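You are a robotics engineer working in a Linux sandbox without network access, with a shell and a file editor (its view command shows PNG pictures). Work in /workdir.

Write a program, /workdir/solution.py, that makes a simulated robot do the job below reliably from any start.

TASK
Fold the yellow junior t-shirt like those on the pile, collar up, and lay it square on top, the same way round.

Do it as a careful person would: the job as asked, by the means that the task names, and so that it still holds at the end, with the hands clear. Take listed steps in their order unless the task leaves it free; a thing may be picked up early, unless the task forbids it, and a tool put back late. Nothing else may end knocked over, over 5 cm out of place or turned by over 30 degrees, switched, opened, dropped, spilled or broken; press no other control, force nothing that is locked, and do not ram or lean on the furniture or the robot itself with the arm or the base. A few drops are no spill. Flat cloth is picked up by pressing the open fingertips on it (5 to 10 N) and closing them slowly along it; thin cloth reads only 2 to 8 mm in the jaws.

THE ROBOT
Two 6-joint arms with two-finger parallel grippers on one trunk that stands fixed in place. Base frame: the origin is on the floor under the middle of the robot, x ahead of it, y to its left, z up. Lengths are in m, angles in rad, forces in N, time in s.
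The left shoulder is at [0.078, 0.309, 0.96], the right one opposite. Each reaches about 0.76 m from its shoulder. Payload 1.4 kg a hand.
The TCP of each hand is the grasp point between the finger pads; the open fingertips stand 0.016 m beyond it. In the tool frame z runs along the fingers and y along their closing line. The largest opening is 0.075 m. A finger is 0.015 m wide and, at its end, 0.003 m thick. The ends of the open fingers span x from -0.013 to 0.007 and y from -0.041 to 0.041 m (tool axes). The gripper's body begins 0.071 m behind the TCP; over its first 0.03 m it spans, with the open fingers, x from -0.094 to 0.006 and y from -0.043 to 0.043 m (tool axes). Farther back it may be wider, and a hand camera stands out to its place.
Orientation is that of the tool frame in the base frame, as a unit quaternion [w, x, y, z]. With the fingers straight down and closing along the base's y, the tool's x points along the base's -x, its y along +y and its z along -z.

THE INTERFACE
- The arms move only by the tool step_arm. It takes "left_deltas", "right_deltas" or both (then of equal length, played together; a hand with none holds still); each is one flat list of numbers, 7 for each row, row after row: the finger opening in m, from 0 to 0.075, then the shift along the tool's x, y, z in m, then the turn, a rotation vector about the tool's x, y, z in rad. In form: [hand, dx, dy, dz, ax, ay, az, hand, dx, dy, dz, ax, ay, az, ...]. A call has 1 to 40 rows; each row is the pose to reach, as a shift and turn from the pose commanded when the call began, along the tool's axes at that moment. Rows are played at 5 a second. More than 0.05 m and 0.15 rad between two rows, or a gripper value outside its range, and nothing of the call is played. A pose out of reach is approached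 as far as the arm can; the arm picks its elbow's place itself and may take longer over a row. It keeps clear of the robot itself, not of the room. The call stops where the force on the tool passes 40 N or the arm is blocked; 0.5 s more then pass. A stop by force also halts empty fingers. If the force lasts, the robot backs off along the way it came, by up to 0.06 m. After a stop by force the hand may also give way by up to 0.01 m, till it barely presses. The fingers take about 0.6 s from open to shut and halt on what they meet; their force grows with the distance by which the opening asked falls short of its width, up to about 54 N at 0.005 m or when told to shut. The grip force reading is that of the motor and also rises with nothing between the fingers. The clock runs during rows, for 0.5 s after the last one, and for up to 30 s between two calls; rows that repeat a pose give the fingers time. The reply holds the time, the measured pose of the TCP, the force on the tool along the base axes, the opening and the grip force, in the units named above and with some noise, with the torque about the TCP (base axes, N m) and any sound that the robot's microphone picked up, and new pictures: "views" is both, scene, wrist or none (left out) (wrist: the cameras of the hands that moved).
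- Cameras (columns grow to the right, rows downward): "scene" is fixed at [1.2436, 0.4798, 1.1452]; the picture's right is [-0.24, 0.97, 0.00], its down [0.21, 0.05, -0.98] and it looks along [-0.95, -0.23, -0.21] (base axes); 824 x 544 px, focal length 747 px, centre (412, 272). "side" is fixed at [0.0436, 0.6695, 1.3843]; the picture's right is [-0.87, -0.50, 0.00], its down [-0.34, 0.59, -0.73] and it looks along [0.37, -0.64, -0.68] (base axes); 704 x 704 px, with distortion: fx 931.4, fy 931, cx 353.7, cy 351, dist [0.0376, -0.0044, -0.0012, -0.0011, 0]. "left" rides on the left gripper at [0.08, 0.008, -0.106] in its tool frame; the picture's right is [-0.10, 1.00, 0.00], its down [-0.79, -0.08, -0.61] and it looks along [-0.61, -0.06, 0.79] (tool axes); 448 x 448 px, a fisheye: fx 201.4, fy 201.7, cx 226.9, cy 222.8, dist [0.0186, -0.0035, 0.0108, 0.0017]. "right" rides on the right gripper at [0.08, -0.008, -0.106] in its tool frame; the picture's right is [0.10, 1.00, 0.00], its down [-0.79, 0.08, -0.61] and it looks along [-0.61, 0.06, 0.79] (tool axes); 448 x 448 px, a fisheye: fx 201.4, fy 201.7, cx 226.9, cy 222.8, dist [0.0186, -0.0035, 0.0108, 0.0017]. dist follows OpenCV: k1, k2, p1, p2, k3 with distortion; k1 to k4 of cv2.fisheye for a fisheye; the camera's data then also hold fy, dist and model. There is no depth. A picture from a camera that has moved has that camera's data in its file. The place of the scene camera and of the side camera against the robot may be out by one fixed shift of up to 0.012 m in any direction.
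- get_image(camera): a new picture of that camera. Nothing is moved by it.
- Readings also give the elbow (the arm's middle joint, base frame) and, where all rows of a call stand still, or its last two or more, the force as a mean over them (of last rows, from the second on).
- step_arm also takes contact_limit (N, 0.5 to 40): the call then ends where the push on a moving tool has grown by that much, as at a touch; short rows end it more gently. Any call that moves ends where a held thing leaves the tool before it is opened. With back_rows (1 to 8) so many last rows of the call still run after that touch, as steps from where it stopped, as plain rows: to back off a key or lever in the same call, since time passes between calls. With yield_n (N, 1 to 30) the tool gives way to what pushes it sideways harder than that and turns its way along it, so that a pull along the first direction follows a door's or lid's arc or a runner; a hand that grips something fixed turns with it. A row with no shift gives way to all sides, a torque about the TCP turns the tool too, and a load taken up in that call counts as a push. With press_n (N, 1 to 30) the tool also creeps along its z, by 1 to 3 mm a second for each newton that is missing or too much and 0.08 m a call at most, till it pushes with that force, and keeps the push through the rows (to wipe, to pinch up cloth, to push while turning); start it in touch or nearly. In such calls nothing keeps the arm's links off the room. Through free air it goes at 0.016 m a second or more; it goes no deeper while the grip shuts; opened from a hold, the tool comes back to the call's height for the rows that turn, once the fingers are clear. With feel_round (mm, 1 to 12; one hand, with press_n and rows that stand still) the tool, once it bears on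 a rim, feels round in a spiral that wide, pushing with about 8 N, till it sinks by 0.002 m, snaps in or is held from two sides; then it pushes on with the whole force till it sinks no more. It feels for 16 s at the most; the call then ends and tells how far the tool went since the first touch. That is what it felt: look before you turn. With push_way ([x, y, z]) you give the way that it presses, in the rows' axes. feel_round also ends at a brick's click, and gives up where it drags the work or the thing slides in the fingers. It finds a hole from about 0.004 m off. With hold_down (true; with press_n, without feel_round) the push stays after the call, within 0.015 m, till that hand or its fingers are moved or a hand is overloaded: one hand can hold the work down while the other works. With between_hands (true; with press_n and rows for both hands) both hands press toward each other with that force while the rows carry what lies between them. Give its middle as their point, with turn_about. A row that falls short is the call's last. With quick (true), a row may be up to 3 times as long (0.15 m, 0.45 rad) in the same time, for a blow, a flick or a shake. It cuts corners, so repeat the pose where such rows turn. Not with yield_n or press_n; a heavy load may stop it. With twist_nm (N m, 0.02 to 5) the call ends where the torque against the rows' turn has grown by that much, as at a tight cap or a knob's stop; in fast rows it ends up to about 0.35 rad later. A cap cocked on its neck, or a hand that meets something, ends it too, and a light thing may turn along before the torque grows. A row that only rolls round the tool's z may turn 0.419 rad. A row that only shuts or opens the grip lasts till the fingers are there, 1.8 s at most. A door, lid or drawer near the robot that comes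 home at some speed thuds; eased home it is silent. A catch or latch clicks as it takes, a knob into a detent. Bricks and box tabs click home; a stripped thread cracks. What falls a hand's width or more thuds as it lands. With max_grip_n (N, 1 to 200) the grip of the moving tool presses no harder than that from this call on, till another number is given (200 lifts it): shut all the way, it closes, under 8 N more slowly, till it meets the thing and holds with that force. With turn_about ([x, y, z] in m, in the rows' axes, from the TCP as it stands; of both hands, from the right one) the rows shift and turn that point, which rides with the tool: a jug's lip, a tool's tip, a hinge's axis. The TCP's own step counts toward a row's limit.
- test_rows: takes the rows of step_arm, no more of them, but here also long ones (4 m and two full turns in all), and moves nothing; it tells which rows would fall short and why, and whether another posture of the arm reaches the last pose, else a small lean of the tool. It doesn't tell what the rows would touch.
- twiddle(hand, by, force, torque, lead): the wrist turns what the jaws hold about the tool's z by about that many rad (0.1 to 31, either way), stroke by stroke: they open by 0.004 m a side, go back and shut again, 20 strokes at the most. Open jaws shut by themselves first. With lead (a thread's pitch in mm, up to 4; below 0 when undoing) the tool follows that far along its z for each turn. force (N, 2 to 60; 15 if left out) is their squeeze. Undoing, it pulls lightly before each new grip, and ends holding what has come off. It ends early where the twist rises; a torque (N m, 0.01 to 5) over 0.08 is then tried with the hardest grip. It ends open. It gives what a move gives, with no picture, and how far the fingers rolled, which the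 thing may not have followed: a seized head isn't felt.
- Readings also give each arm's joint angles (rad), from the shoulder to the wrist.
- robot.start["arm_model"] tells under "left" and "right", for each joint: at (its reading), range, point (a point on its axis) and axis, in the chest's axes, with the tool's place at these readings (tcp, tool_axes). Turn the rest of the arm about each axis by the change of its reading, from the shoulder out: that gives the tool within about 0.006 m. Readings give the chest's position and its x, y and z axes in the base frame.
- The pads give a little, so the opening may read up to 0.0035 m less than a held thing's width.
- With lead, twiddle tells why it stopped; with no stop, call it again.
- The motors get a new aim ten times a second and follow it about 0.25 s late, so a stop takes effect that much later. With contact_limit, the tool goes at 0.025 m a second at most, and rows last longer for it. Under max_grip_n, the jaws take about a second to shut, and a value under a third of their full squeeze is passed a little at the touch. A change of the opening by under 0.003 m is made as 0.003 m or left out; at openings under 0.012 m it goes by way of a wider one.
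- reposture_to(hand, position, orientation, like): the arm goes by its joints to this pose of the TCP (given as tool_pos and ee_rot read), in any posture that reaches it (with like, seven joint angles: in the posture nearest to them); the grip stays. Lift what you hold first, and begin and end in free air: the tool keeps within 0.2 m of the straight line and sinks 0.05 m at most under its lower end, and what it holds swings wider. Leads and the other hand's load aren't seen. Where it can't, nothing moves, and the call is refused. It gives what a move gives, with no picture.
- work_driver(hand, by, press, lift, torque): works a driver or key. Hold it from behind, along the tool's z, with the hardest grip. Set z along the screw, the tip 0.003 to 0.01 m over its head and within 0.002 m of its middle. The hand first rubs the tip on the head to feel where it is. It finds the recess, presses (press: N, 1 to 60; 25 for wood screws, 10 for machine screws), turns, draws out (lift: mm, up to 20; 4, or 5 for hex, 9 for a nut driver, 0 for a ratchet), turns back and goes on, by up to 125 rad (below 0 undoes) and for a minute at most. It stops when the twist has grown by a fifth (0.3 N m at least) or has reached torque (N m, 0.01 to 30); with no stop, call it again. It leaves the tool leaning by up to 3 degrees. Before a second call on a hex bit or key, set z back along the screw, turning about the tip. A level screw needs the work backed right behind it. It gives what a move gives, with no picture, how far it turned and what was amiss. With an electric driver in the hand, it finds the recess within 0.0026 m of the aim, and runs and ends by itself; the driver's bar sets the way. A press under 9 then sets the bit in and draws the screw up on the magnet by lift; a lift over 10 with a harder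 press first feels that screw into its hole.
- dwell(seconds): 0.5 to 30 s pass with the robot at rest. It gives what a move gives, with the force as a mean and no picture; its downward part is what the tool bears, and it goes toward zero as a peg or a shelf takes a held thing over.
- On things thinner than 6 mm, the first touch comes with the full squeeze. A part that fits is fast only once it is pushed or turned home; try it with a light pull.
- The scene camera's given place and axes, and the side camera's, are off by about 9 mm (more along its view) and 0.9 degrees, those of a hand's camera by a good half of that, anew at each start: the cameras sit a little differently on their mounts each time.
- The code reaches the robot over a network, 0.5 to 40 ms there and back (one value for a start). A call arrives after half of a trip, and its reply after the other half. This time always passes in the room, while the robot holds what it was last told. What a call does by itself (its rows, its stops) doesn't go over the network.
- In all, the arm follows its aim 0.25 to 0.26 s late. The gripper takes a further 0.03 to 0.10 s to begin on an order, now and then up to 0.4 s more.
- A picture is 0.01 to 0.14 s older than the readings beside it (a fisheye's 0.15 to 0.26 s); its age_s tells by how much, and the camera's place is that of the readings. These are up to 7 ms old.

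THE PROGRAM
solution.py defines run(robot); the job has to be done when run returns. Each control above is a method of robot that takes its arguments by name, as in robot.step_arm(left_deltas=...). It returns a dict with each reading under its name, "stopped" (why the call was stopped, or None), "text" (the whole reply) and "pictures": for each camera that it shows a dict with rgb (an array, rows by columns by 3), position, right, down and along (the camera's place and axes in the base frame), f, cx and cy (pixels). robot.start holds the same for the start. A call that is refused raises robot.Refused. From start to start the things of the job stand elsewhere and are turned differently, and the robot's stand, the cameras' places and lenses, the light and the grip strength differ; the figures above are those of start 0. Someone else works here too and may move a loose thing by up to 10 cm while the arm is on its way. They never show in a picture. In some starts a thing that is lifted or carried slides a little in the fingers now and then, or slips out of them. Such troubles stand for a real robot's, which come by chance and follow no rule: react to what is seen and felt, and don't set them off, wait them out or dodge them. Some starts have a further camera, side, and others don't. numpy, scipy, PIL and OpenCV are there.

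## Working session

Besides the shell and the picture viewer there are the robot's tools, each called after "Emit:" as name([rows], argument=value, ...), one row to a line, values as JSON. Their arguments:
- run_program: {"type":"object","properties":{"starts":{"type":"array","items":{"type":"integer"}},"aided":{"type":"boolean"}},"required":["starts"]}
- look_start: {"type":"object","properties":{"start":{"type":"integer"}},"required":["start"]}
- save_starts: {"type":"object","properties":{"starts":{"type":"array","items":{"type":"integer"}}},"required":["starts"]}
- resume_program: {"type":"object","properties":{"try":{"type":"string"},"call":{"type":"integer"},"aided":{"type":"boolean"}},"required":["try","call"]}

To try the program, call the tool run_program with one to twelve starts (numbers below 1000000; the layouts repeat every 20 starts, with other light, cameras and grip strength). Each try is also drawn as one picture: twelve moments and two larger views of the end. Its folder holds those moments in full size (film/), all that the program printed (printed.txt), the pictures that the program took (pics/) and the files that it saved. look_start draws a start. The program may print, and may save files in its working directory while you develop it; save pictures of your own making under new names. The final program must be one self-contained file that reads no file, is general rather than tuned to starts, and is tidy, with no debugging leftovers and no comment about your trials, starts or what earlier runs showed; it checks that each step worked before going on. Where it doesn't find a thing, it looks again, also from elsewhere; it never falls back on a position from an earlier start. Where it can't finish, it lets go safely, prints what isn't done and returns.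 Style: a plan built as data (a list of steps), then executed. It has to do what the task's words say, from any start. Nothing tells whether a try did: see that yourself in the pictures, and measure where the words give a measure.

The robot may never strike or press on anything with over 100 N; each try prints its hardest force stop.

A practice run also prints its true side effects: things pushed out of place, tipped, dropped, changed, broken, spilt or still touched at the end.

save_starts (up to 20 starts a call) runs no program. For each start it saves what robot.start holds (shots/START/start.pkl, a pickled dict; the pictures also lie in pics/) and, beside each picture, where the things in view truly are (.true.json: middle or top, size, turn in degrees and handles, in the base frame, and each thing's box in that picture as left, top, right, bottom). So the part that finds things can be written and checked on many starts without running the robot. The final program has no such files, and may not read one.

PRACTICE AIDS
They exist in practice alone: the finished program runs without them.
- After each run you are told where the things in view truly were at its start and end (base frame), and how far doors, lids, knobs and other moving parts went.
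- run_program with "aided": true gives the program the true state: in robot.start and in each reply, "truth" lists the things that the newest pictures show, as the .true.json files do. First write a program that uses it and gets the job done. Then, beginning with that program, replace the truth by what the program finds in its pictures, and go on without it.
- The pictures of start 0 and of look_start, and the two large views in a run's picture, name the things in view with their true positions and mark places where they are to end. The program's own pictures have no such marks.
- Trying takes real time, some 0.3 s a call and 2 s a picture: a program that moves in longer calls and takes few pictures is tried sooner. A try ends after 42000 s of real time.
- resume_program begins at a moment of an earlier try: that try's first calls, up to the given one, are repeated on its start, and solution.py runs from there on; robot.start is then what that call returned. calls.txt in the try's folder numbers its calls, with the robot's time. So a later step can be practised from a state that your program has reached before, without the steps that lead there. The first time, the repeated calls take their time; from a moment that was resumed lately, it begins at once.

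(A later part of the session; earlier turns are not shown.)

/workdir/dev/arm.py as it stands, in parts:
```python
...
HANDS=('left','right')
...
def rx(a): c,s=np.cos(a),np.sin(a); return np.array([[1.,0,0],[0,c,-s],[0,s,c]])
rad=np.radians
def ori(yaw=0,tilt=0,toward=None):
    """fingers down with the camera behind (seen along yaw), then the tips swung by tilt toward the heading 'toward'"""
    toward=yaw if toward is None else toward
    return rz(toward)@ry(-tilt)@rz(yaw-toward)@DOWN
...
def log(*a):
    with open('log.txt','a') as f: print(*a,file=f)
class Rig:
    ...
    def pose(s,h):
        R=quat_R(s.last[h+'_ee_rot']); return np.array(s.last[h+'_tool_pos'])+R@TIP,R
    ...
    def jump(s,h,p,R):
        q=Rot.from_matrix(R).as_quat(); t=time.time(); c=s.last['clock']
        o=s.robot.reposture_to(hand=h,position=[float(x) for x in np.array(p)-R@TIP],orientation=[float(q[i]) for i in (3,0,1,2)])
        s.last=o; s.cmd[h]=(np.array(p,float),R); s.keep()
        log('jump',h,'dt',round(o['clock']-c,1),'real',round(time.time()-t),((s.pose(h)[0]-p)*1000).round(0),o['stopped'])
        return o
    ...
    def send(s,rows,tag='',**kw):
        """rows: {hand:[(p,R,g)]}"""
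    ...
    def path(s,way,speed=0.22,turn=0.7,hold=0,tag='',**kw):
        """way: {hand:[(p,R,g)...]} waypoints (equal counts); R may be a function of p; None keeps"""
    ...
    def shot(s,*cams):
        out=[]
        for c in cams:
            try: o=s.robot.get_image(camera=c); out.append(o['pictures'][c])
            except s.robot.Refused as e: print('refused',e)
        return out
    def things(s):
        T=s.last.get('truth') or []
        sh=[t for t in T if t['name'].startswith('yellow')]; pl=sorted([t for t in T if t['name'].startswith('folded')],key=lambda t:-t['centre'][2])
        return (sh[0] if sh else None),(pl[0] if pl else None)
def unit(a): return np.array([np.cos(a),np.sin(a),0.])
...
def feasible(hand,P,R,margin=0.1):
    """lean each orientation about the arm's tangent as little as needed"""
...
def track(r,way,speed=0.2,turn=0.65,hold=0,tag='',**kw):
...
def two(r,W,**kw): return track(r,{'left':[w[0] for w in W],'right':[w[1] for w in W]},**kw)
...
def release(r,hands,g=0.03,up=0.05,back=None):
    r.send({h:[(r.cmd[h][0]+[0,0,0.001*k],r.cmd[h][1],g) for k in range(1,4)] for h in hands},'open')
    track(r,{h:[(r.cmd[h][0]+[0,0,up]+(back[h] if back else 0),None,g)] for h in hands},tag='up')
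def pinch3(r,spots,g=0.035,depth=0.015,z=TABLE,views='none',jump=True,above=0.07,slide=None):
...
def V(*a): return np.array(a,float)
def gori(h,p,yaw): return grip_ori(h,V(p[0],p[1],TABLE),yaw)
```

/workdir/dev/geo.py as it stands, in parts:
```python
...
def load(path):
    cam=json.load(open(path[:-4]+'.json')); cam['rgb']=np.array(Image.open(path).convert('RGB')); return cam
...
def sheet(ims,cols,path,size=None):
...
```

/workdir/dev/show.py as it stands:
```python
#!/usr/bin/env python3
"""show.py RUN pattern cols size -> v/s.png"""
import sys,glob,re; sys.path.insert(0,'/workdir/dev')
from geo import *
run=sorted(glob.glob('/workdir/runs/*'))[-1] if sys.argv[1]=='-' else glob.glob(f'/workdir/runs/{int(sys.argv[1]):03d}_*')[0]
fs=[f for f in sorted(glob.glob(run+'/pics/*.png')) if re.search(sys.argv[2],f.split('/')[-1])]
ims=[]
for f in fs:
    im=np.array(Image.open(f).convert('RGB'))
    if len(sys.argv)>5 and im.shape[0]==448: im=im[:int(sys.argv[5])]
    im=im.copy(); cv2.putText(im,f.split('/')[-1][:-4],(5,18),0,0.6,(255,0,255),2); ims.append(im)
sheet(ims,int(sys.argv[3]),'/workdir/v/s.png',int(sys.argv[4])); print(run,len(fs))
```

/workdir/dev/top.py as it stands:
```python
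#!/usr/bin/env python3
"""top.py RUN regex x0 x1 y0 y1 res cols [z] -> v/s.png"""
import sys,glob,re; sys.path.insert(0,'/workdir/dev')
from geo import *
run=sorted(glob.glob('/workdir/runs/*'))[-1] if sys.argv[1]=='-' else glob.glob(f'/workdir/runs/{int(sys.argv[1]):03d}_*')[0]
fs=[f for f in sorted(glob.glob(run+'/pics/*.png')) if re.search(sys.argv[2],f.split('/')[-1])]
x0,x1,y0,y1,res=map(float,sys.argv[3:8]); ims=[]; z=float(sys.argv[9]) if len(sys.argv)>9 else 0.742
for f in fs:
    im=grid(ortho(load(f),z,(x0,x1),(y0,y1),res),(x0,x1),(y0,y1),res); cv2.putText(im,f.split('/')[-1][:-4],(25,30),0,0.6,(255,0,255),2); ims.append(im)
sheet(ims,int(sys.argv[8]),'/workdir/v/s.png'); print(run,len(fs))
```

```bash
cd /workdir; cat runs/017_start16/log.txt | cut -c1-220 | tail -n 14; ls runs/017_start16/pics; python dev/top.py 17 '04[6-9]_left' 0.15 0.75 -0.3 0.35 0.001 1; tail -2 runs/017_start16/calls.txt
```

```text
   grip_ori right [ 0.272 -0.028  0.738] cost 0.10 margin 0.14
jump right dt 1.3 real 1 [ 1. -2. -3.] None
[1] hover t=82.7 real=1 rows=3 stop=None
     right [ 0.274 -0.027  0.766] err [2. 1. 3.] rot 0.8 F [1.4, 0.1, 2.2] open 0.0298 0.2
      T own [[0.254, 0.201, 0.742], [0.26, -0.078, 0.742], [0.562, -0.105, 0.748], [0.538, 0.203, 0.741]] neck [0.634, 0.061, 0.751] open 0.81 top 0.776
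[2] press t=84.0 real=6 rows=4 stop=None
     right [ 0.274 -0.027  0.742] err [ 4.  2. 22.] rot 0.6 F [-1.9, -3.6, 12.2] open 0.0296 0.1
      T own [[0.254, 0.201, 0.742], [0.259, -0.078, 0.742], [0.562, -0.105, 0.748], [0.538, 0.203, 0.741]] neck [0.634, 0.061, 0.751] open 0.81 top 0.776
[3] close t=85.7 real=12 rows=6 stop=None
     right [ 0.274 -0.022  0.743] err [ 4.  7. 17.] rot 1.7 F [0.4, -0.3, 8.5] open 0.0018 50.2
      T own [[0.25, 0.198, 0.742], [0.266, -0.069, 0.742], [0.56, -0.106, 0.748], [0.538, 0.203, 0.741]] neck [0.634, 0.061, 0.751] open 0.79 top 0.775
[4]  t=87.3 real=11 rows=5 stop=None
     right [ 0.239 -0.097  0.817] err [-1.  3. -3.] rot 1.4 F [-1.5, -1.8, 0.0] open 0.0018 49.7
      T own [[0.196, 0.126, 0.744], [0.222, -0.086, 0.791], [0.522, -0.127, 0.748], [0.494, 0.185, 0.741]] neck [0.62, 0.057, 0.742] open 0.81 top 0.837
040_left.json
040_left.png
040_right.json
040_right.png
040_scene.json
040_scene.png
044_right.json
044_right.png
045_right.json
045_right.png
047_right.json
047_right.png
047_scene.json
047_scene.png
32 85.7 s step_arm
33 87.3 s step_armTraceback (most recent call last):
  File "/workdir/dev/top.py", line 10, in <module>
    sheet(ims,int(sys.argv[8]),'/workdir/v/s.png'); print(run,len(fs))
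    ~~~~~^^^^^^^^^^^^^^^^^^^^^^^^^^^^^^^^^^^^^^^^^
  File "/workdir/dev/geo.py", line 40, in sheet
    h=max(i.shape[0] for i in ims); w=max(i.shape[1] for i in ims)
ValueError: max() iterable argument is empty
```

View /workdir/v/s.png

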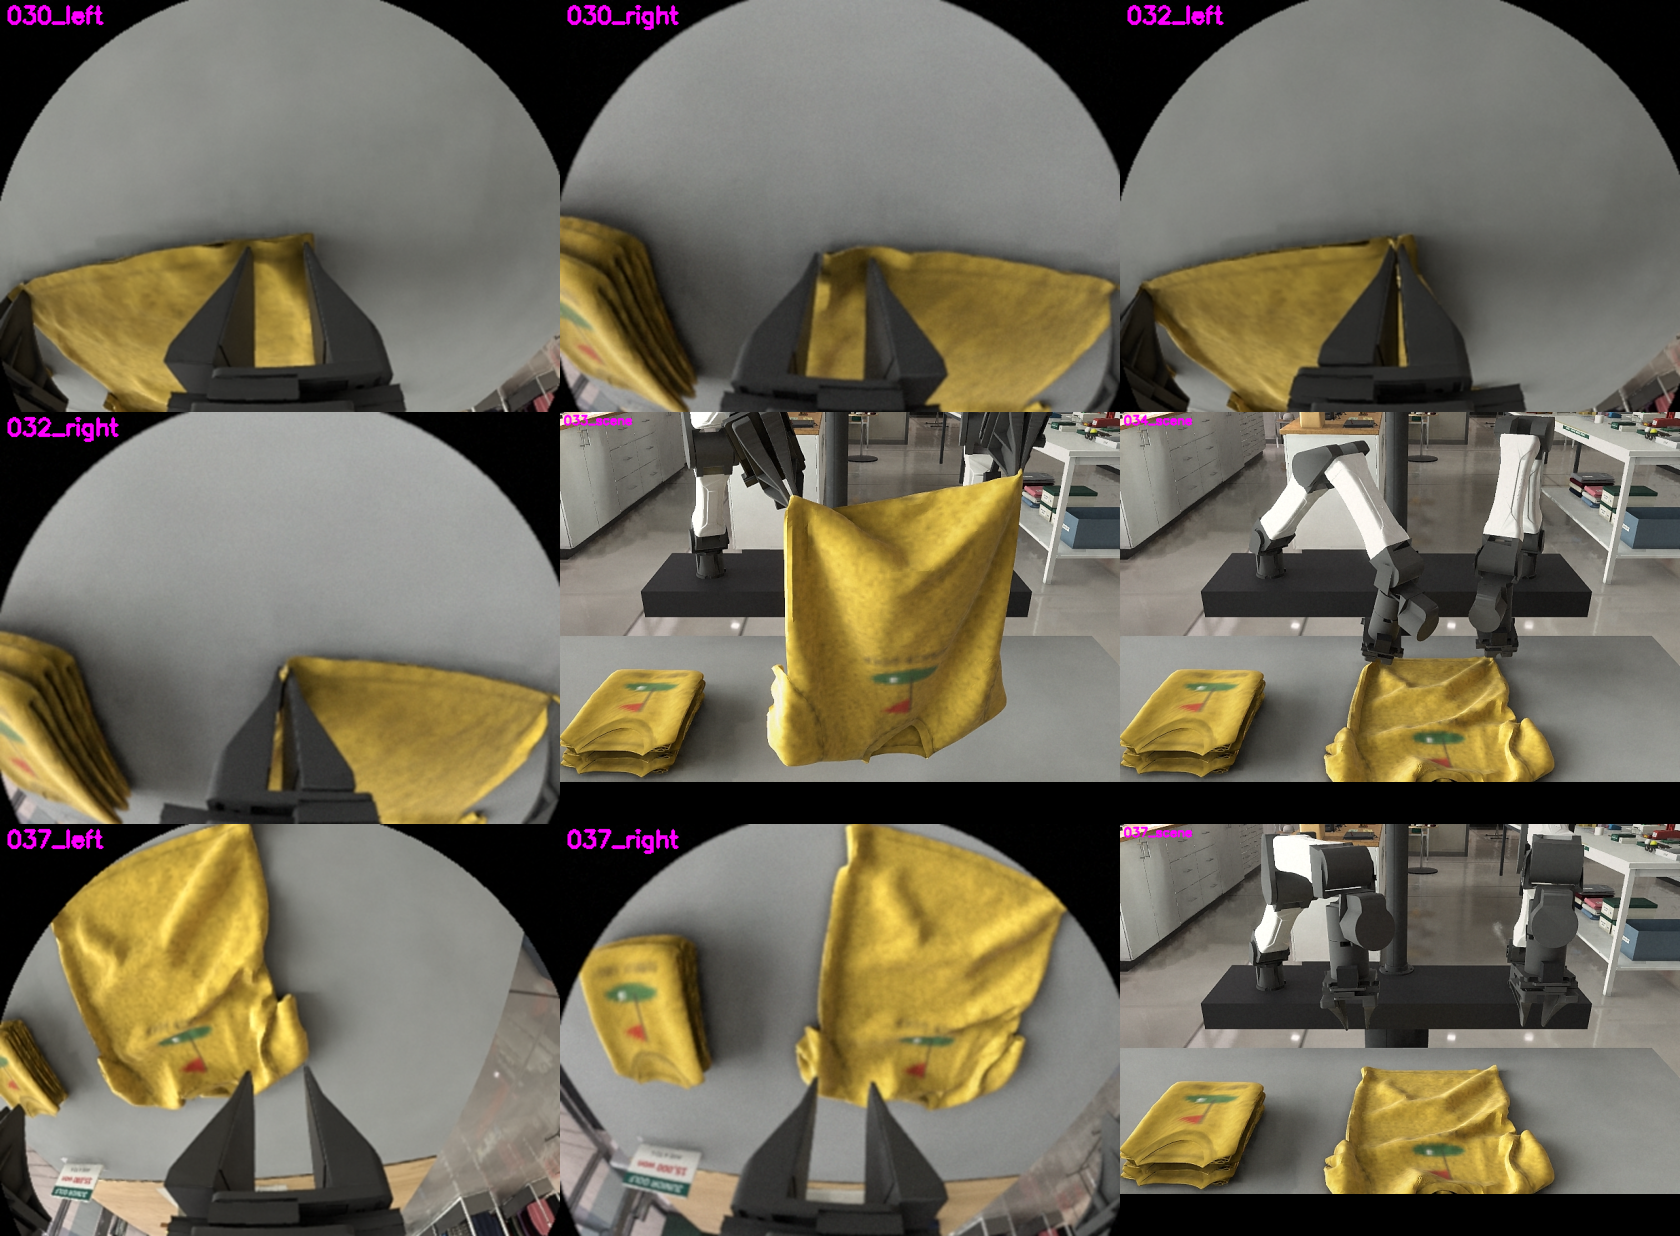

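```bash
cd /workdir; python - <<'EOF'
import sys; sys.path.insert(0,'dev')
from geo import *
ims=[]
for f in ['017_start16/pics/044_right','017_start16/pics/045_right','017_start16/pics/047_right','015_start16/pics/030_left','015_start16/pics/033_left','015_start16/pics/033_right']:
    ims.append(load('runs/'+f+'.png')['rgb'][110:270,130:330])
sheet(ims,3,'v/s.png',500)
EOF
```

```text
(no output)
```

View /workdir/v/s.png

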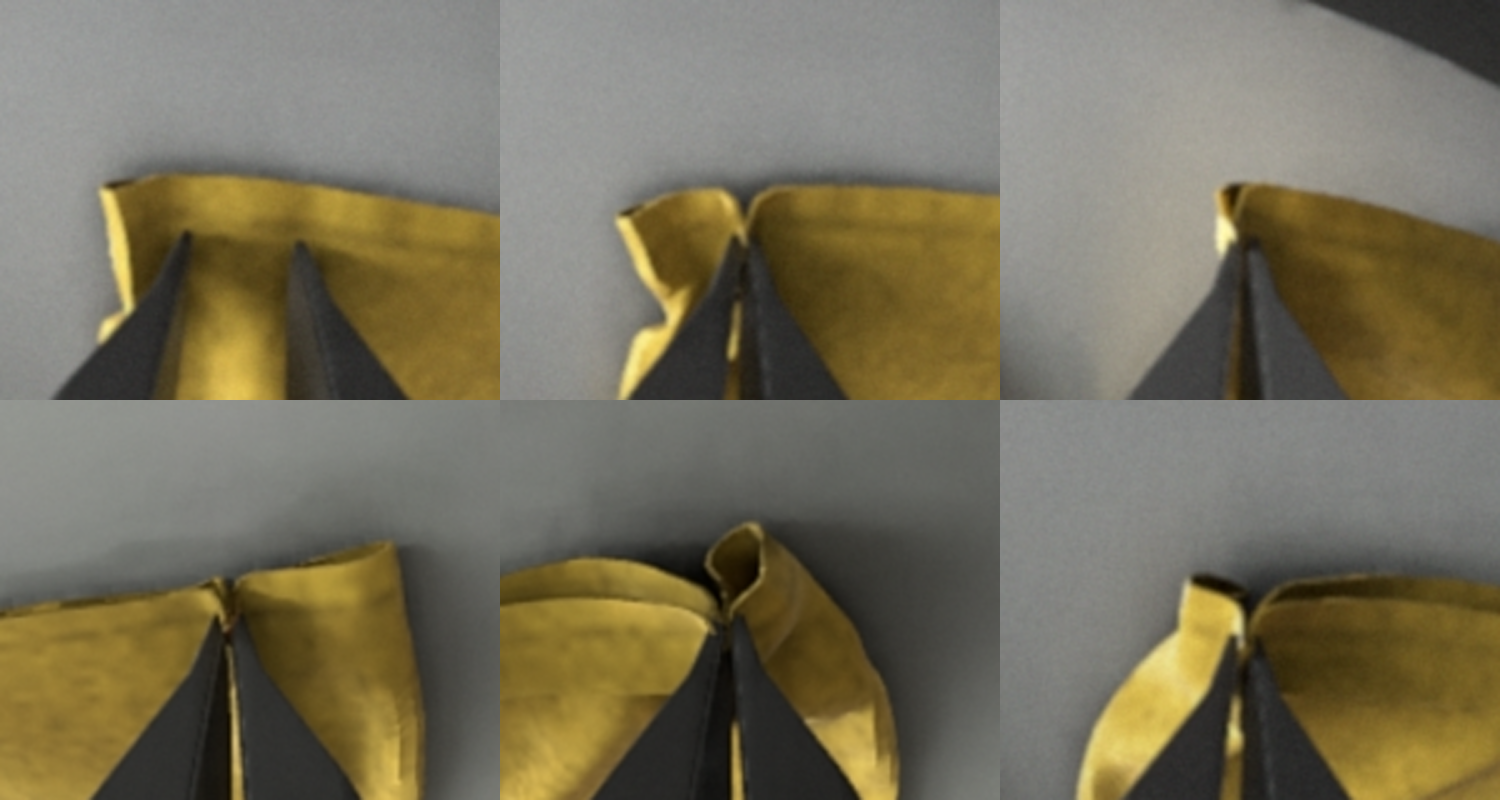

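```bash
cd /workdir; cat >> dev/arm.py <<'EOF'
def jumpto(r,h,p,R): 
    R,m=feasible(h,np.array([p],float),R[None]); return r.jump(h,np.array(p,float),R[0])
EOF
cat > solution.py <<'EOF'
import sys; sys.path.insert(0,'/workdir/dev')
from arm import *
def run(robot):
    r=Rig(robot)
    jumpto(r,'left',V(.52,.08,.92),ori(0))
    r.shot('left')
    L=(0.592,-0.04)
    o=pinch3(r,{'left':(L,gori('left',L,rad(-15)))},g=0.035,views='wrist')
    if o<0.001: return
    w=0.175
    def both(x,z,ang=90,y0=0.06,w=w,g=0):
        d=unit(rad(ang))*w; c=np.array([x,y0,z])
        return (c+d,ori(rad(ang-15)),g),(c-d,ori(rad(ang)),g)
    two(r,[both(.42,.84,ang=12,y0=-.06),both(.44,.95,ang=45,y0=-.02),both(.44,1.0,ang=75,y0=.03),both(.42,1.12)],views='both',hold=3)
EOF
```

```text
(no output)
```

Emit:
resume_program(try="017_start16", call=33, aided=true)

```text
start 16: the program ran to its end; ended at 94 s after 6 calls; force stops 0; side effects: junior tee is still touched; picture: runs/018_start16/film.png
truly, at the start (base frame, m): yellow junior t-shirt middle [0.409, -0.032, 0.77], its own corners (two of the hem, then the upper outer ends) [[0.375, -0.045, 0.742], [0.421, -0.053, 0.742], [0.47, -0.1, 0.741], [0.378, 0.058, 0.741]], the middle of its top edge [0.466, 0.0, 0.741], 21% lying open; folded yellow t-shirt middle [0.485, -0.338, 0.792], turned -94.0 degrees; folded yellow t-shirt middle [0.484, -0.34, 0.771], turned -92.0 degrees; folded yellow t-shirt middle [0.49, -0.347, 0.75], turned -95.0 degrees
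truly, at the end (base frame, m): yellow junior t-shirt middle [0.423, 0.027, 0.753], its own corners (two of the hem, then the upper outer ends) [[0.192, 0.123, 0.745], [0.22, -0.089, 0.793], [0.52, -0.129, 0.748], [0.49, 0.183, 0.741]], the middle of its top edge [0.616, 0.055, 0.742], 81% lying open; folded yellow t-shirt middle [0.484, -0.34, 0.771], turned -92.0 degrees; folded yellow t-shirt middle [0.485, -0.338, 0.792], turned -94.0 degrees; folded yellow t-shirt middle [0.49, -0.347, 0.75], turned -95.0 degrees
```

```bash
cd /workdir; cat runs/018_start16/log.txt | cut -c1-220 | tail -n 20; ls runs/018_start16/pics; rm v/s.png; python dev/show.py 18 '0(49|5).*(left|right|scene)' 3 560 330; tail -2 runs/018_start16/calls.txt
```

```text
restored 0.00048384205573765056 /workdir/runs/017_start16/state.pkl
jump left dt 1.2 real 6 [-3.  2.  5.] None
   grip_ori left [ 0.592 -0.04   0.738] cost 0.66 margin 0.17
jump left dt 1.0 real 5 [-4. -2.  0.] None
[1] hover t=90.6 real=5 rows=3 stop=None
     left [ 0.597 -0.044  0.78 ] err [ 5. -4. 17.] rot 1.6 F [-0.7, -0.6, 1.2] open 0.0348 0.0
     ! the left forearm leant on something, up to 5 N
      T own [[0.196, 0.126, 0.744], [0.222, -0.087, 0.791], [0.522, -0.127, 0.748], [0.494, 0.185, 0.741]] neck [0.62, 0.057, 0.742] open 0.81 top 0.837
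[2] press t=92.0 real=8 rows=5 stop=None
     left [ 0.598 -0.041  0.754] err [11. -6. 48.] rot 2.2 F [1.2, -0.7, 2.0] open 0.0348 0.1
     ! left hand out of reach, approached as far as the arm can: row 4 (row 4: the arm would meet the other arm; short by 0.013 m and 0.0 rad)
     ! the left forearm leant on something, up to 6 N
      T own [[0.194, 0.124, 0.744], [0.22, -0.088, 0.792], [0.52, -0.128, 0.748], [0.491, 0.184, 0.741]] neck [0.617, 0.055, 0.742] open 0.81 top 0.837
[3] close t=93.7 real=12 rows=6 stop=None
     left [ 0.592 -0.037  0.742] err [ -5.   5. -18.] rot 1.3 F [-7.1, 5.5, 1.8] open 0.0 30.7
     ! the left forearm leant on something, up to 5 N
      T own [[0.192, 0.123, 0.745], [0.22, -0.089, 0.793], [0.52, -0.129, 0.748], [0.49, 0.183, 0.741]] neck [0.616, 0.055, 0.742] open 0.81 top 0.838
049_right.json
049_right.png
049_scene.json
049_scene.png
051_left.json
051_left.png
054_left.json
054_left.png
055_left.json
055_left.png
/workdir/runs/018_start16 5
38 92.0 s step_arm
39 93.7 s step_arm
```

View /workdir/v/s.png

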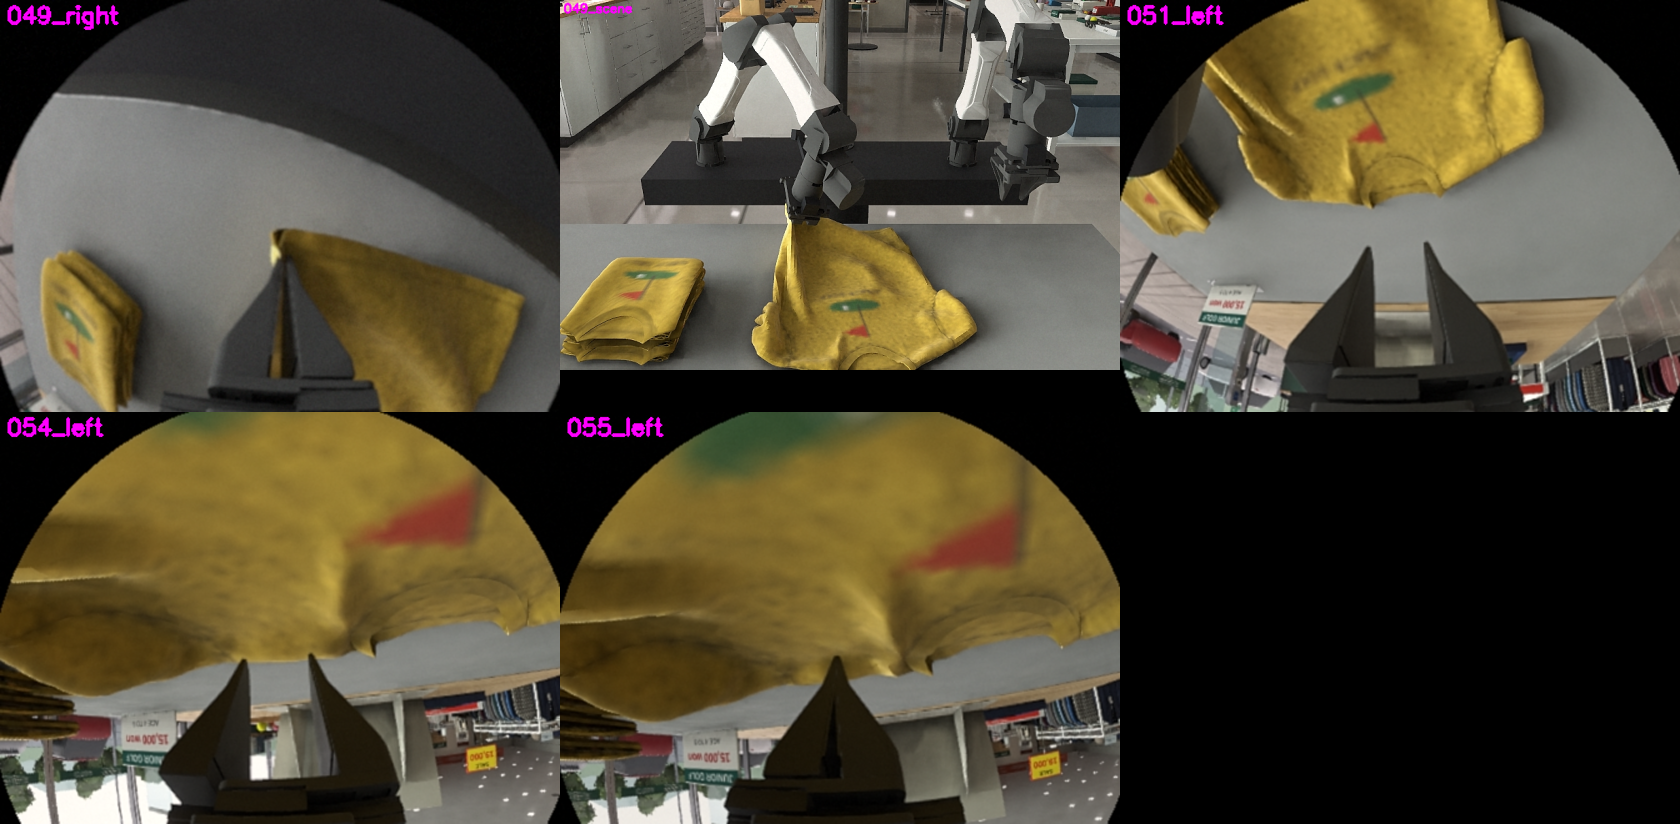

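```bash
cd /workdir
cat > solution.py <<'EOF'
import sys; sys.path.insert(0,'/workdir/dev')
from arm import *
def run(robot):
    r=Rig(robot)
    track(r,{'right':[(V(.29,-.19,.88),ori(rad(25)),0)]},views='scene')
    sh,_=r.things(); n=V(*sh['neck']); s0=V(*sh['own_corners'][2]); s1=V(*sh['own_corners'][3])
    lat=(s0-s1)*[1,1,0]; lat/=np.linalg.norm(lat); ax=V(-lat[1],lat[0],0)
    L=n+0.098*lat-0.04*ax; log(L,ax)
    o=pinch3(r,{'left':(L,gori('left',L,rad(-10)))},g=0.035,views='wrist')
    if o<0.001: return
    w=0.175
    def both(x,z,ang=90,y0=0.06,w=w,g=0):
        d=unit(rad(ang))*w; c=np.array([x,y0,z])
        return (c+d,ori(rad(ang-25)),g),(c-d,ori(rad(ang)),g)
    two(r,[both(.43,.88,ang=32,y0=-.08),both(.44,.95,ang=55,y0=-.02),both(.44,1.0,ang=80,y0=.03),both(.42,1.12)],views='both',hold=3)
EOF
```

```text
(no output)
```

Emit:
resume_program(try="017_start16", call=33, aided=true)

```text
start 16: the program ran to its end; ended at 99 s after 6 calls; force stops 0; side effects: junior tee is still touched; picture: runs/019_start16/film.png
truly, at the start (base frame, m): yellow junior t-shirt middle [0.409, -0.032, 0.77], its own corners (two of the hem, then the upper outer ends) [[0.375, -0.045, 0.742], [0.421, -0.053, 0.742], [0.47, -0.1, 0.741], [0.378, 0.058, 0.741]], the middle of its top edge [0.466, 0.0, 0.741], 21% lying open; folded yellow t-shirt middle [0.485, -0.338, 0.792], turned -94.0 degrees; folded yellow t-shirt middle [0.484, -0.34, 0.771], turned -92.0 degrees; folded yellow t-shirt middle [0.49, -0.347, 0.75], turned -95.0 degrees
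truly, at the end (base frame, m): yellow junior t-shirt middle [0.41, 0.102, 0.99], its own corners (two of the hem, then the upper outer ends) [[0.447, -0.084, 0.847], [0.429, -0.127, 1.065], [0.439, 0.178, 1.011], [0.386, 0.213, 0.795]], the middle of its top edge [0.426, 0.276, 1.038], 19% lying open; folded yellow t-shirt middle [0.485, -0.338, 0.792], turned -94.0 degrees; folded yellow t-shirt middle [0.484, -0.34, 0.771], turned -92.0 degrees; folded yellow t-shirt middle [0.49, -0.347, 0.75], turned -95.0 degrees
```

```bash
cd /workdir; cat runs/019_start16/log.txt | cut -c1-220 | tail -n 20; ls runs/019_start16/pics/*png; rm v/s.png; python dev/show.py 19 '0(5).*(left|right|scene)' 3 560 330; tail -2 runs/019_start16/calls.txt
```

```text
restored 0.00048384205573765056 /workdir/runs/017_start16/state.pkl
[1]  t=88.6 real=8 rows=4 stop=None
     right [ 0.29  -0.188  0.877] err [ 0.  2. -3.] rot 0.9 F [4.1, 1.8, 0.8] open 0.0018 49.6
      T own [[0.159, -0.023, 0.749], [0.28, -0.205, 0.837], [0.528, -0.142, 0.748], [0.423, 0.138, 0.741]] neck [0.583, 0.056, 0.742] open 0.77 top 0.889
[ 0.57995693 -0.0498052   0.742     ] [0.93632918 0.35112344 0.        ]
   grip_ori left [ 0.58  -0.05   0.738] cost 0.66 margin 0.17
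jump left dt 1.3 real 6 [-10. -10.   1.] None
[2] hover t=91.0 real=5 rows=3 stop=None
     left [ 0.579 -0.053  0.773] err [-1. -3. 10.] rot 1.1 F [0.2, 0.5, 1.3] open 0.0348 0.0
      T own [[0.159, -0.023, 0.749], [0.279, -0.205, 0.837], [0.528, -0.142, 0.748], [0.423, 0.138, 0.741]] neck [0.583, 0.056, 0.742] open 0.77 top 0.889
[3] press t=92.5 real=9 rows=5 stop=None
     left [ 0.588 -0.058  0.741] err [  8. -12.  28.] rot 3.4 F [-5.7, 3.4, 4.5] open 0.0348 0.0
      T own [[0.159, -0.023, 0.749], [0.279, -0.205, 0.837], [0.533, -0.147, 0.747], [0.423, 0.138, 0.741]] neck [0.583, 0.053, 0.742] open 0.78 top 0.889
[4] close t=94.3 real=20 rows=6 stop=None
     left [ 0.589 -0.058  0.741] err [  8. -12.  22.] rot 3.4 F [-5.2, 2.6, 3.5] open 0.0028 47.7
      T own [[0.159, -0.023, 0.749], [0.278, -0.205, 0.837], [0.535, -0.147, 0.747], [0.423, 0.136, 0.741]] neck [0.584, 0.04, 0.742] open 0.76 top 0.889
[5]  t=98.6 real=48 rows=19 stop=None
     left [0.421 0.235 1.117] err [ 1.  0. -3.] rot 1.1 F [-0.59, -0.99, -2.08] open 0.0026 46.6
     right [ 0.418 -0.112  1.111] err [-2.  3. -9.] rot 1.9 F [1.61, 0.96, 0.29] open 0.0018 49.7
      T own [[0.447, -0.084, 0.847], [0.429, -0.127, 1.065], [0.439, 0.177, 1.011], [0.385, 0.213, 0.795]] neck [0.426, 0.275, 1.038] open 0.19 top 1.135
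runs/019_start16/pics/050_right.png
runs/019_start16/pics/050_scene.png
runs/019_start16/pics/051_scene.png
runs/019_start16/pics/054_left.png
runs/019_start16/pics/055_left.png
runs/019_start16/pics/057_left.png
runs/019_start16/pics/057_right.png
runs/019_start16/pics/057_scene.png
/workdir/runs/019_start16 8
38 94.3 s step_arm
39 98.6 s step_arm
```

View /workdir/v/s.png

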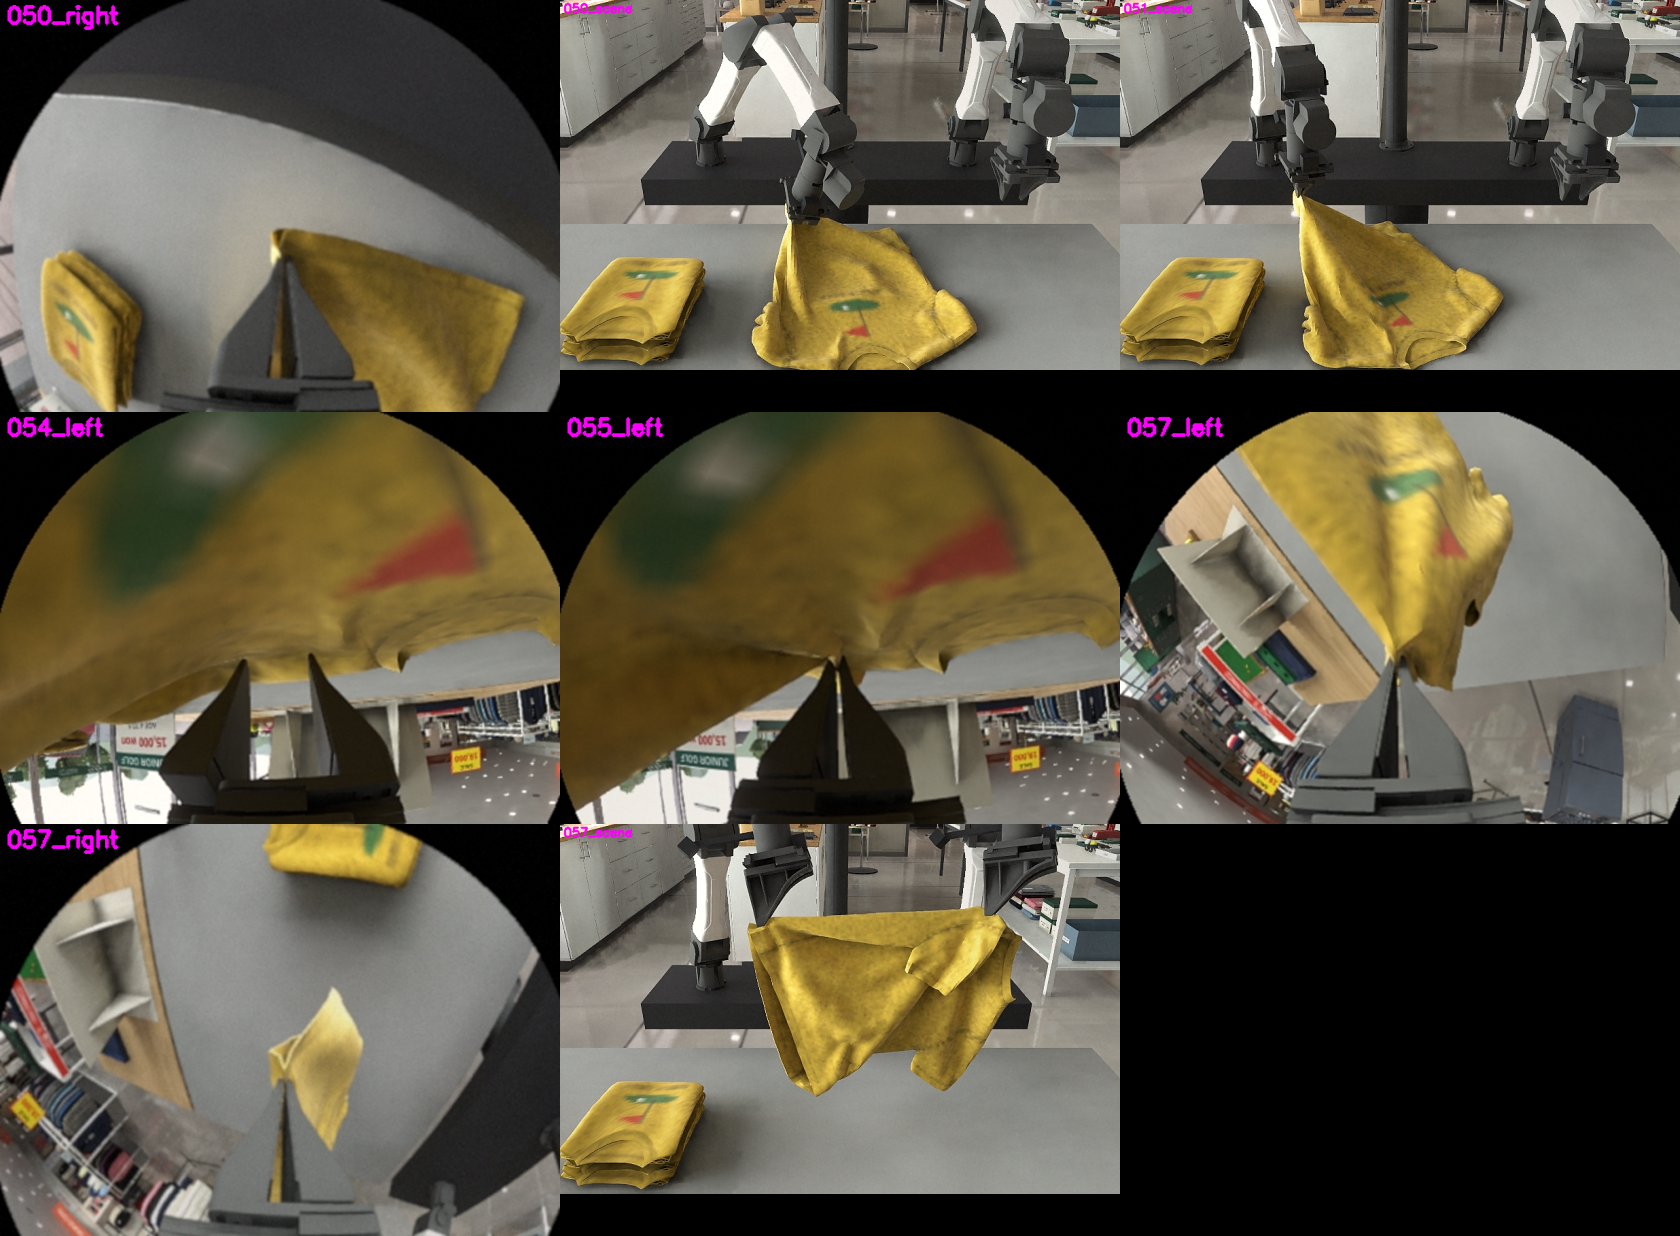

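```bash
cd /workdir; cat > solution.py <<'EOF'
import sys; sys.path.insert(0,'/workdir/dev')
from arm import *
def run(robot):
    r=Rig(robot)
    def both(x,z,ang=90,y0=0.06,w=0.19,g=0):
        d=unit(rad(ang))*w; c=np.array([x,y0,z])
        return (c+d,ori(rad(ang-25)),g),(c-d,ori(rad(ang)),g)
    for w in (0.183,0.19,0.197):
        two(r,[both(.42,1.12,w=w)],views='scene',hold=2)
        log('   dist',w*2,np.linalg.norm(r.pose('left')[0]-r.pose('right')[0]))
    two(r,[both(.3,1.09),both(.3,1.06),both(.52,.80),both(.56,.765)],views='scene')
    release(r,HANDS)
    two(r,[((V(.5,.2,.95),ori(0),0.03),(V(.5,-.06,.95),ori(0),0.03))],views='both')
EOF
```

```text
(no output)
```

Emit:
resume_program(try="019_start16", call=39, aided=true)

```text
start 16: the program ran to its end; ended at 111 s after 7 calls; force stops 0; side effects: none; picture: runs/020_start16/film.png
truly, at the start (base frame, m): yellow junior t-shirt middle [0.409, -0.032, 0.77], its own corners (two of the hem, then the upper outer ends) [[0.375, -0.045, 0.742], [0.421, -0.053, 0.742], [0.47, -0.1, 0.741], [0.378, 0.058, 0.741]], the middle of its top edge [0.466, 0.0, 0.741], 21% lying open; folded yellow t-shirt middle [0.485, -0.338, 0.792], turned -94.0 degrees; folded yellow t-shirt middle [0.484, -0.34, 0.771], turned -92.0 degrees; folded yellow t-shirt middle [0.49, -0.347, 0.75], turned -95.0 degrees
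truly, at the end (base frame, m): yellow junior t-shirt middle [0.448, 0.101, 0.747], its own corners (two of the hem, then the upper outer ends) [[0.406, -0.088, 0.742], [0.527, -0.126, 0.742], [0.489, 0.174, 0.747], [0.237, 0.202, 0.749]], the middle of its top edge [0.479, 0.282, 0.742], 75% lying open; folded yellow t-shirt middle [0.485, -0.338, 0.792], turned -94.0 degrees; folded yellow t-shirt middle [0.484, -0.34, 0.771], turned -92.0 degrees; folded yellow t-shirt middle [0.49, -0.347, 0.75], turned -95.0 degrees
```

```bash
cd /workdir; cat runs/020_start16/log.txt | cut -c1-220 | tail -n 36; rm v/s.png; python dev/show.py 20 '0(59|6).*(left|right|scene)' 3 560 330; tail -2 runs/020_start16/calls.txt
```

```text
restored 0.00023045959116413964 /workdir/runs/019_start16/state.pkl
[1]  t=99.8 real=9 rows=3 stop=None
     left [0.42  0.242 1.118] err [ 0. -1. -2.] rot 1.2 F [3.83, -1.5, 3.76] open 0.0026 47.0
     right [ 0.418 -0.116  1.114] err [-2.  7. -6.] rot 1.1 F [-1.8, 0.89, -2.84] open 0.0018 50.1
      T own [[0.453, -0.078, 0.853], [0.429, -0.128, 1.067], [0.442, 0.176, 1.018], [0.383, 0.212, 0.796]] neck [0.42, 0.283, 1.038] open 0.19 top 1.136
   dist 0.366 0.3575890136382315
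[2]  t=101.0 real=8 rows=3 stop=None
     left [0.419 0.244 1.118] err [-1. -6. -2.] rot 1.7 F [3.15, -2.57, 2.77] open 0.0026 46.1
     right [ 0.42  -0.119  1.115] err [ 0. 11. -5.] rot 1.4 F [2.26, 4.15, 2.65] open 0.0018 49.9
      T own [[0.456, -0.077, 0.855], [0.431, -0.13, 1.068], [0.442, 0.175, 1.02], [0.378, 0.209, 0.797]] neck [0.417, 0.284, 1.037] open 0.2 top 1.136
   dist 0.38 0.3626766720228491
[3]  t=102.1 real=8 rows=3 stop=None
     left [0.42  0.248 1.118] err [-0. -9. -2.] rot 2.0 F [0.6, -3.0, -0.89] open 0.0026 46.1
     right [ 0.421 -0.123  1.116] err [ 1. 14. -4.] rot 2.0 F [4.04, 5.25, 4.59] open 0.0018 49.5
      T own [[0.459, -0.076, 0.858], [0.43, -0.132, 1.067], [0.442, 0.177, 1.021], [0.379, 0.204, 0.797]] neck [0.414, 0.286, 1.035] open 0.2 top 1.135
   dist 0.394 0.3710681553316297
[4]  t=105.7 real=22 rows=15 stop=None
     left [0.559 0.241 0.77 ] err [-1. -9.  5.] rot 1.6 F [-6.0, -1.1, 0.9] open 0.0026 46.4
     right [ 0.56 -0.12  0.77] err [-0. 10.  5.] rot 1.4 F [-8.0, -2.3, 0.3] open 0.0018 50.1
      T own [[0.405, -0.088, 0.742], [0.522, -0.133, 0.746], [0.49, 0.172, 0.747], [0.237, 0.202, 0.749]] neck [0.481, 0.28, 0.742] open 0.71 top 0.795
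[5] open t=106.8 real=5 rows=3 stop=None
     left [0.561 0.246 0.771] err [ 1. -4.  3.] rot 0.9 F [-2.1, -1.1, 0.1] open 0.0296 0.0
     right [ 0.561 -0.124  0.77 ] err [1. 6. 2.] rot 1.0 F [2.6, 1.7, 0.1] open 0.0298 0.0
      T own [[0.406, -0.088, 0.742], [0.527, -0.126, 0.742], [0.489, 0.174, 0.747], [0.237, 0.202, 0.749]] neck [0.479, 0.282, 0.742] open 0.75 top 0.783
[6] up t=107.8 real=4 rows=2 stop=None
     left [0.558 0.246 0.81 ] err [-2. -4. -8.] rot 1.1 F [-1.4, -0.4, -1.9] open 0.0296 0.1
     right [ 0.558 -0.127  0.81 ] err [-2.  3. -8.] rot 1.1 F [9.1, 4.1, 0.0] open 0.0298 0.1
      T own [[0.406, -0.088, 0.742], [0.527, -0.126, 0.742], [0.489, 0.174, 0.747], [0.237, 0.202, 0.749]] neck [0.479, 0.282, 0.742] open 0.75 top 0.778
[7]  t=111.0 real=5 rows=13 stop=None
     left [0.503 0.2   0.942] err [ 3. -0. -8.] rot 0.9 F [7.3, -0.9, 1.4] open 0.0296 0.1
     right [ 0.501 -0.062  0.939] err [  1.  -2. -11.] rot 1.5 F [-0.3, -0.7, -1.5] open 0.0298 0.1
/workdir/runs/020_start16 7
45 107.8 s step_arm
46 111.0 s step_arm
```

View /workdir/v/s.png

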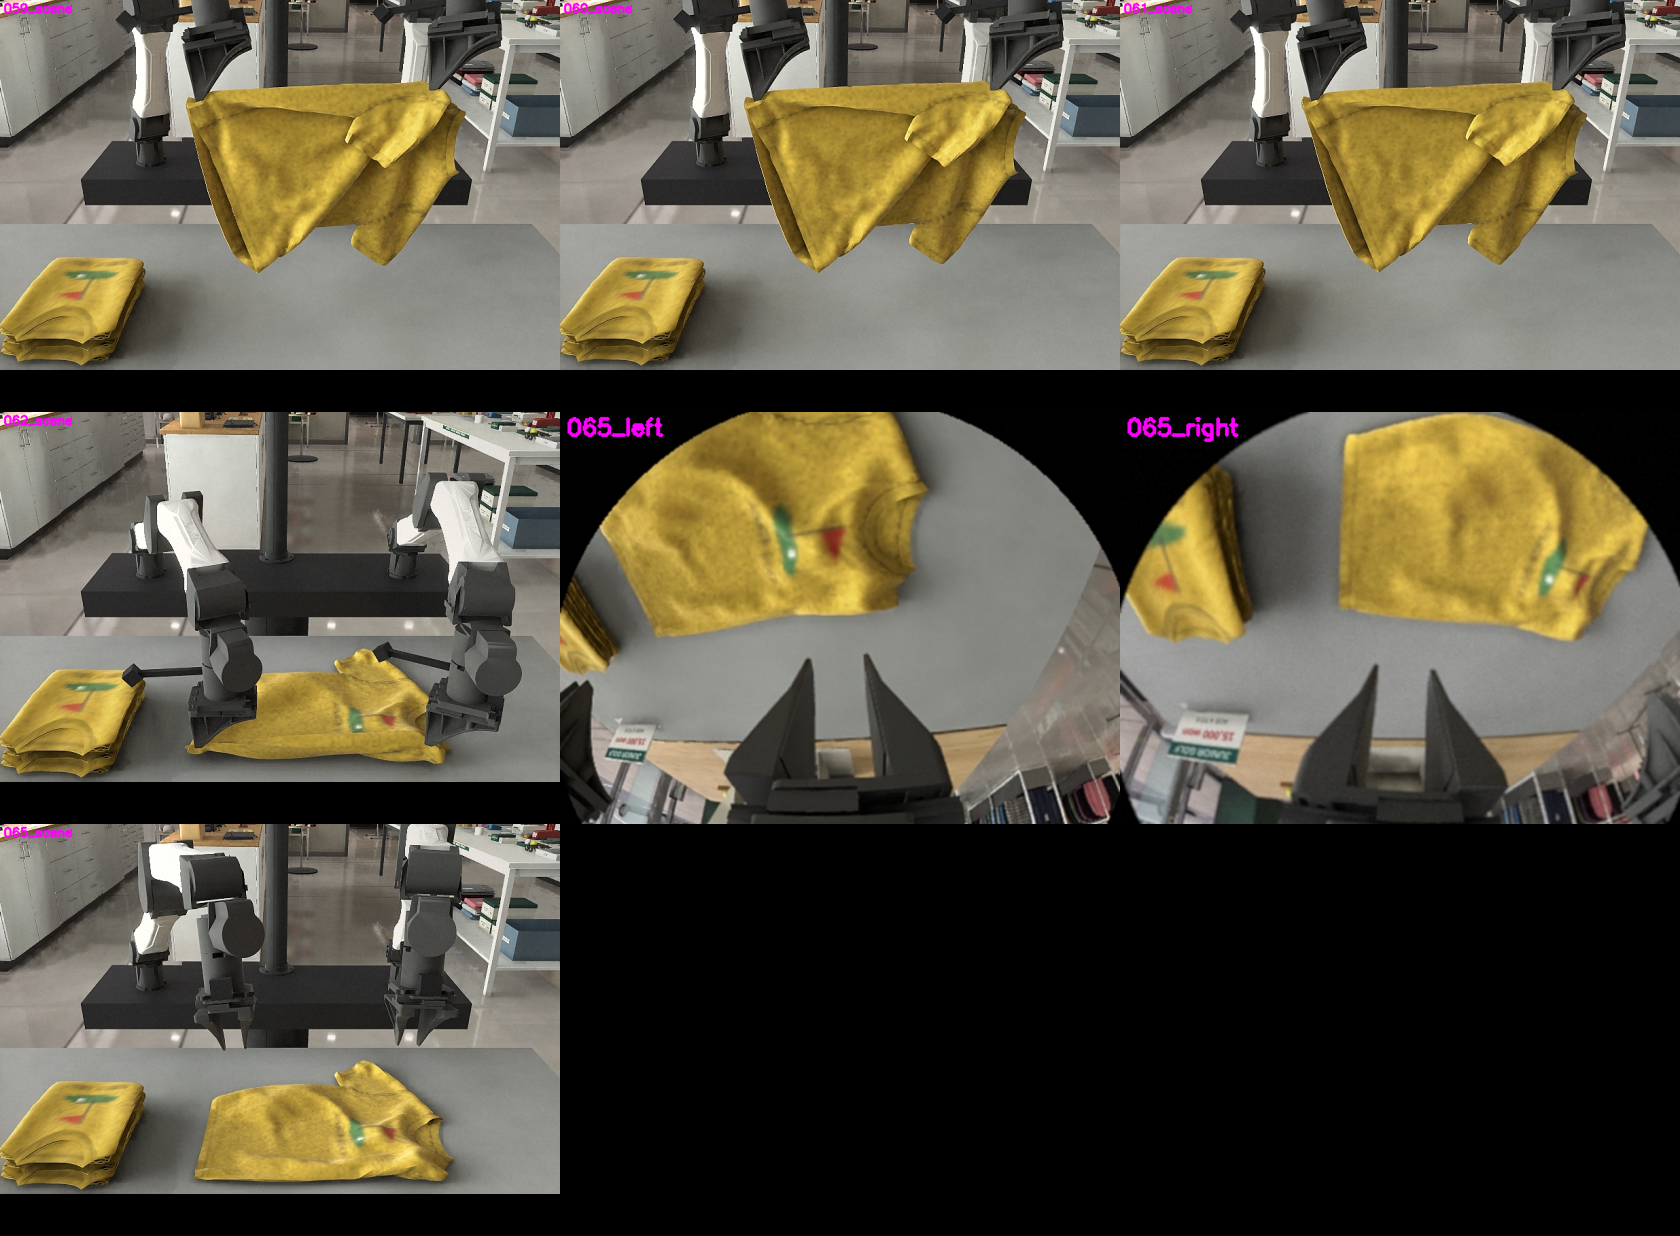

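```bash
cd /workdir
cat > solution.py <<'EOF'
import sys; sys.path.insert(0,'/workdir/dev')
from arm import *
def run(robot):
    r=Rig(robot)
    def both(x,z,ang=90,y0=0.06,w=0.183,g=0,t=0,dl=-25,dr=0):
        d=unit(rad(ang))*w; c=np.array([x,y0,z])
        return (c+d,rx(-rad(t))@ori(rad(ang+dl)),g),(c-d,rx(rad(t))@ori(rad(ang+dr)),g)
    two(r,[both(.42,1.12)])
    r.send({h:[(r.cmd[h][0]+V(d,0,0),r.cmd[h][1],0) for d in (.04,-.04,.05,-.05,.05,-.04,0,0,0,0,0,0,0,0)] for h in HANDS},'shake',quick=True,views='scene')
    two(r,[both(.42,1.12,dl=0)],views='scene',hold=2)
    two(r,[both(.42,1.12,dl=0,t=35)],views='scene',hold=2)
    two(r,[both(.33,1.1,dl=0,t=0)],views='scene',hold=2)
    two(r,[both(.5,1.1,dl=0,t=0,w=.16)],views='scene',hold=2)
    two(r,[both(.4,1.1,dl=0,t=0,w=.18)],views='scene',hold=2)
EOF
```

```text
(no output)
```

Emit:
resume_program(try="019_start16", call=39, aided=true)

```text
start 16: the program ran to its end; ended at 112 s after 7 calls; force stops 0; side effects: junior tee is still touched; picture: runs/021_start16/film.png
truly, at the start (base frame, m): yellow junior t-shirt middle [0.409, -0.032, 0.77], its own corners (two of the hem, then the upper outer ends) [[0.375, -0.045, 0.742], [0.421, -0.053, 0.742], [0.47, -0.1, 0.741], [0.378, 0.058, 0.741]], the middle of its top edge [0.466, 0.0, 0.741], 21% lying open; folded yellow t-shirt middle [0.485, -0.338, 0.792], turned -94.0 degrees; folded yellow t-shirt middle [0.484, -0.34, 0.771], turned -92.0 degrees; folded yellow t-shirt middle [0.49, -0.347, 0.75], turned -95.0 degrees
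truly, at the end (base frame, m): yellow junior t-shirt middle [0.399, 0.097, 0.975], its own corners (two of the hem, then the upper outer ends) [[0.464, -0.083, 0.842], [0.417, -0.134, 1.049], [0.419, 0.182, 0.991], [0.361, 0.207, 0.779]], the middle of its top edge [0.414, 0.264, 1.02], 21% lying open; folded yellow t-shirt middle [0.485, -0.338, 0.792], turned -94.0 degrees; folded yellow t-shirt middle [0.484, -0.34, 0.771], turned -92.0 degrees; folded yellow t-shirt middle [0.49, -0.347, 0.75], turned -95.0 degrees
```

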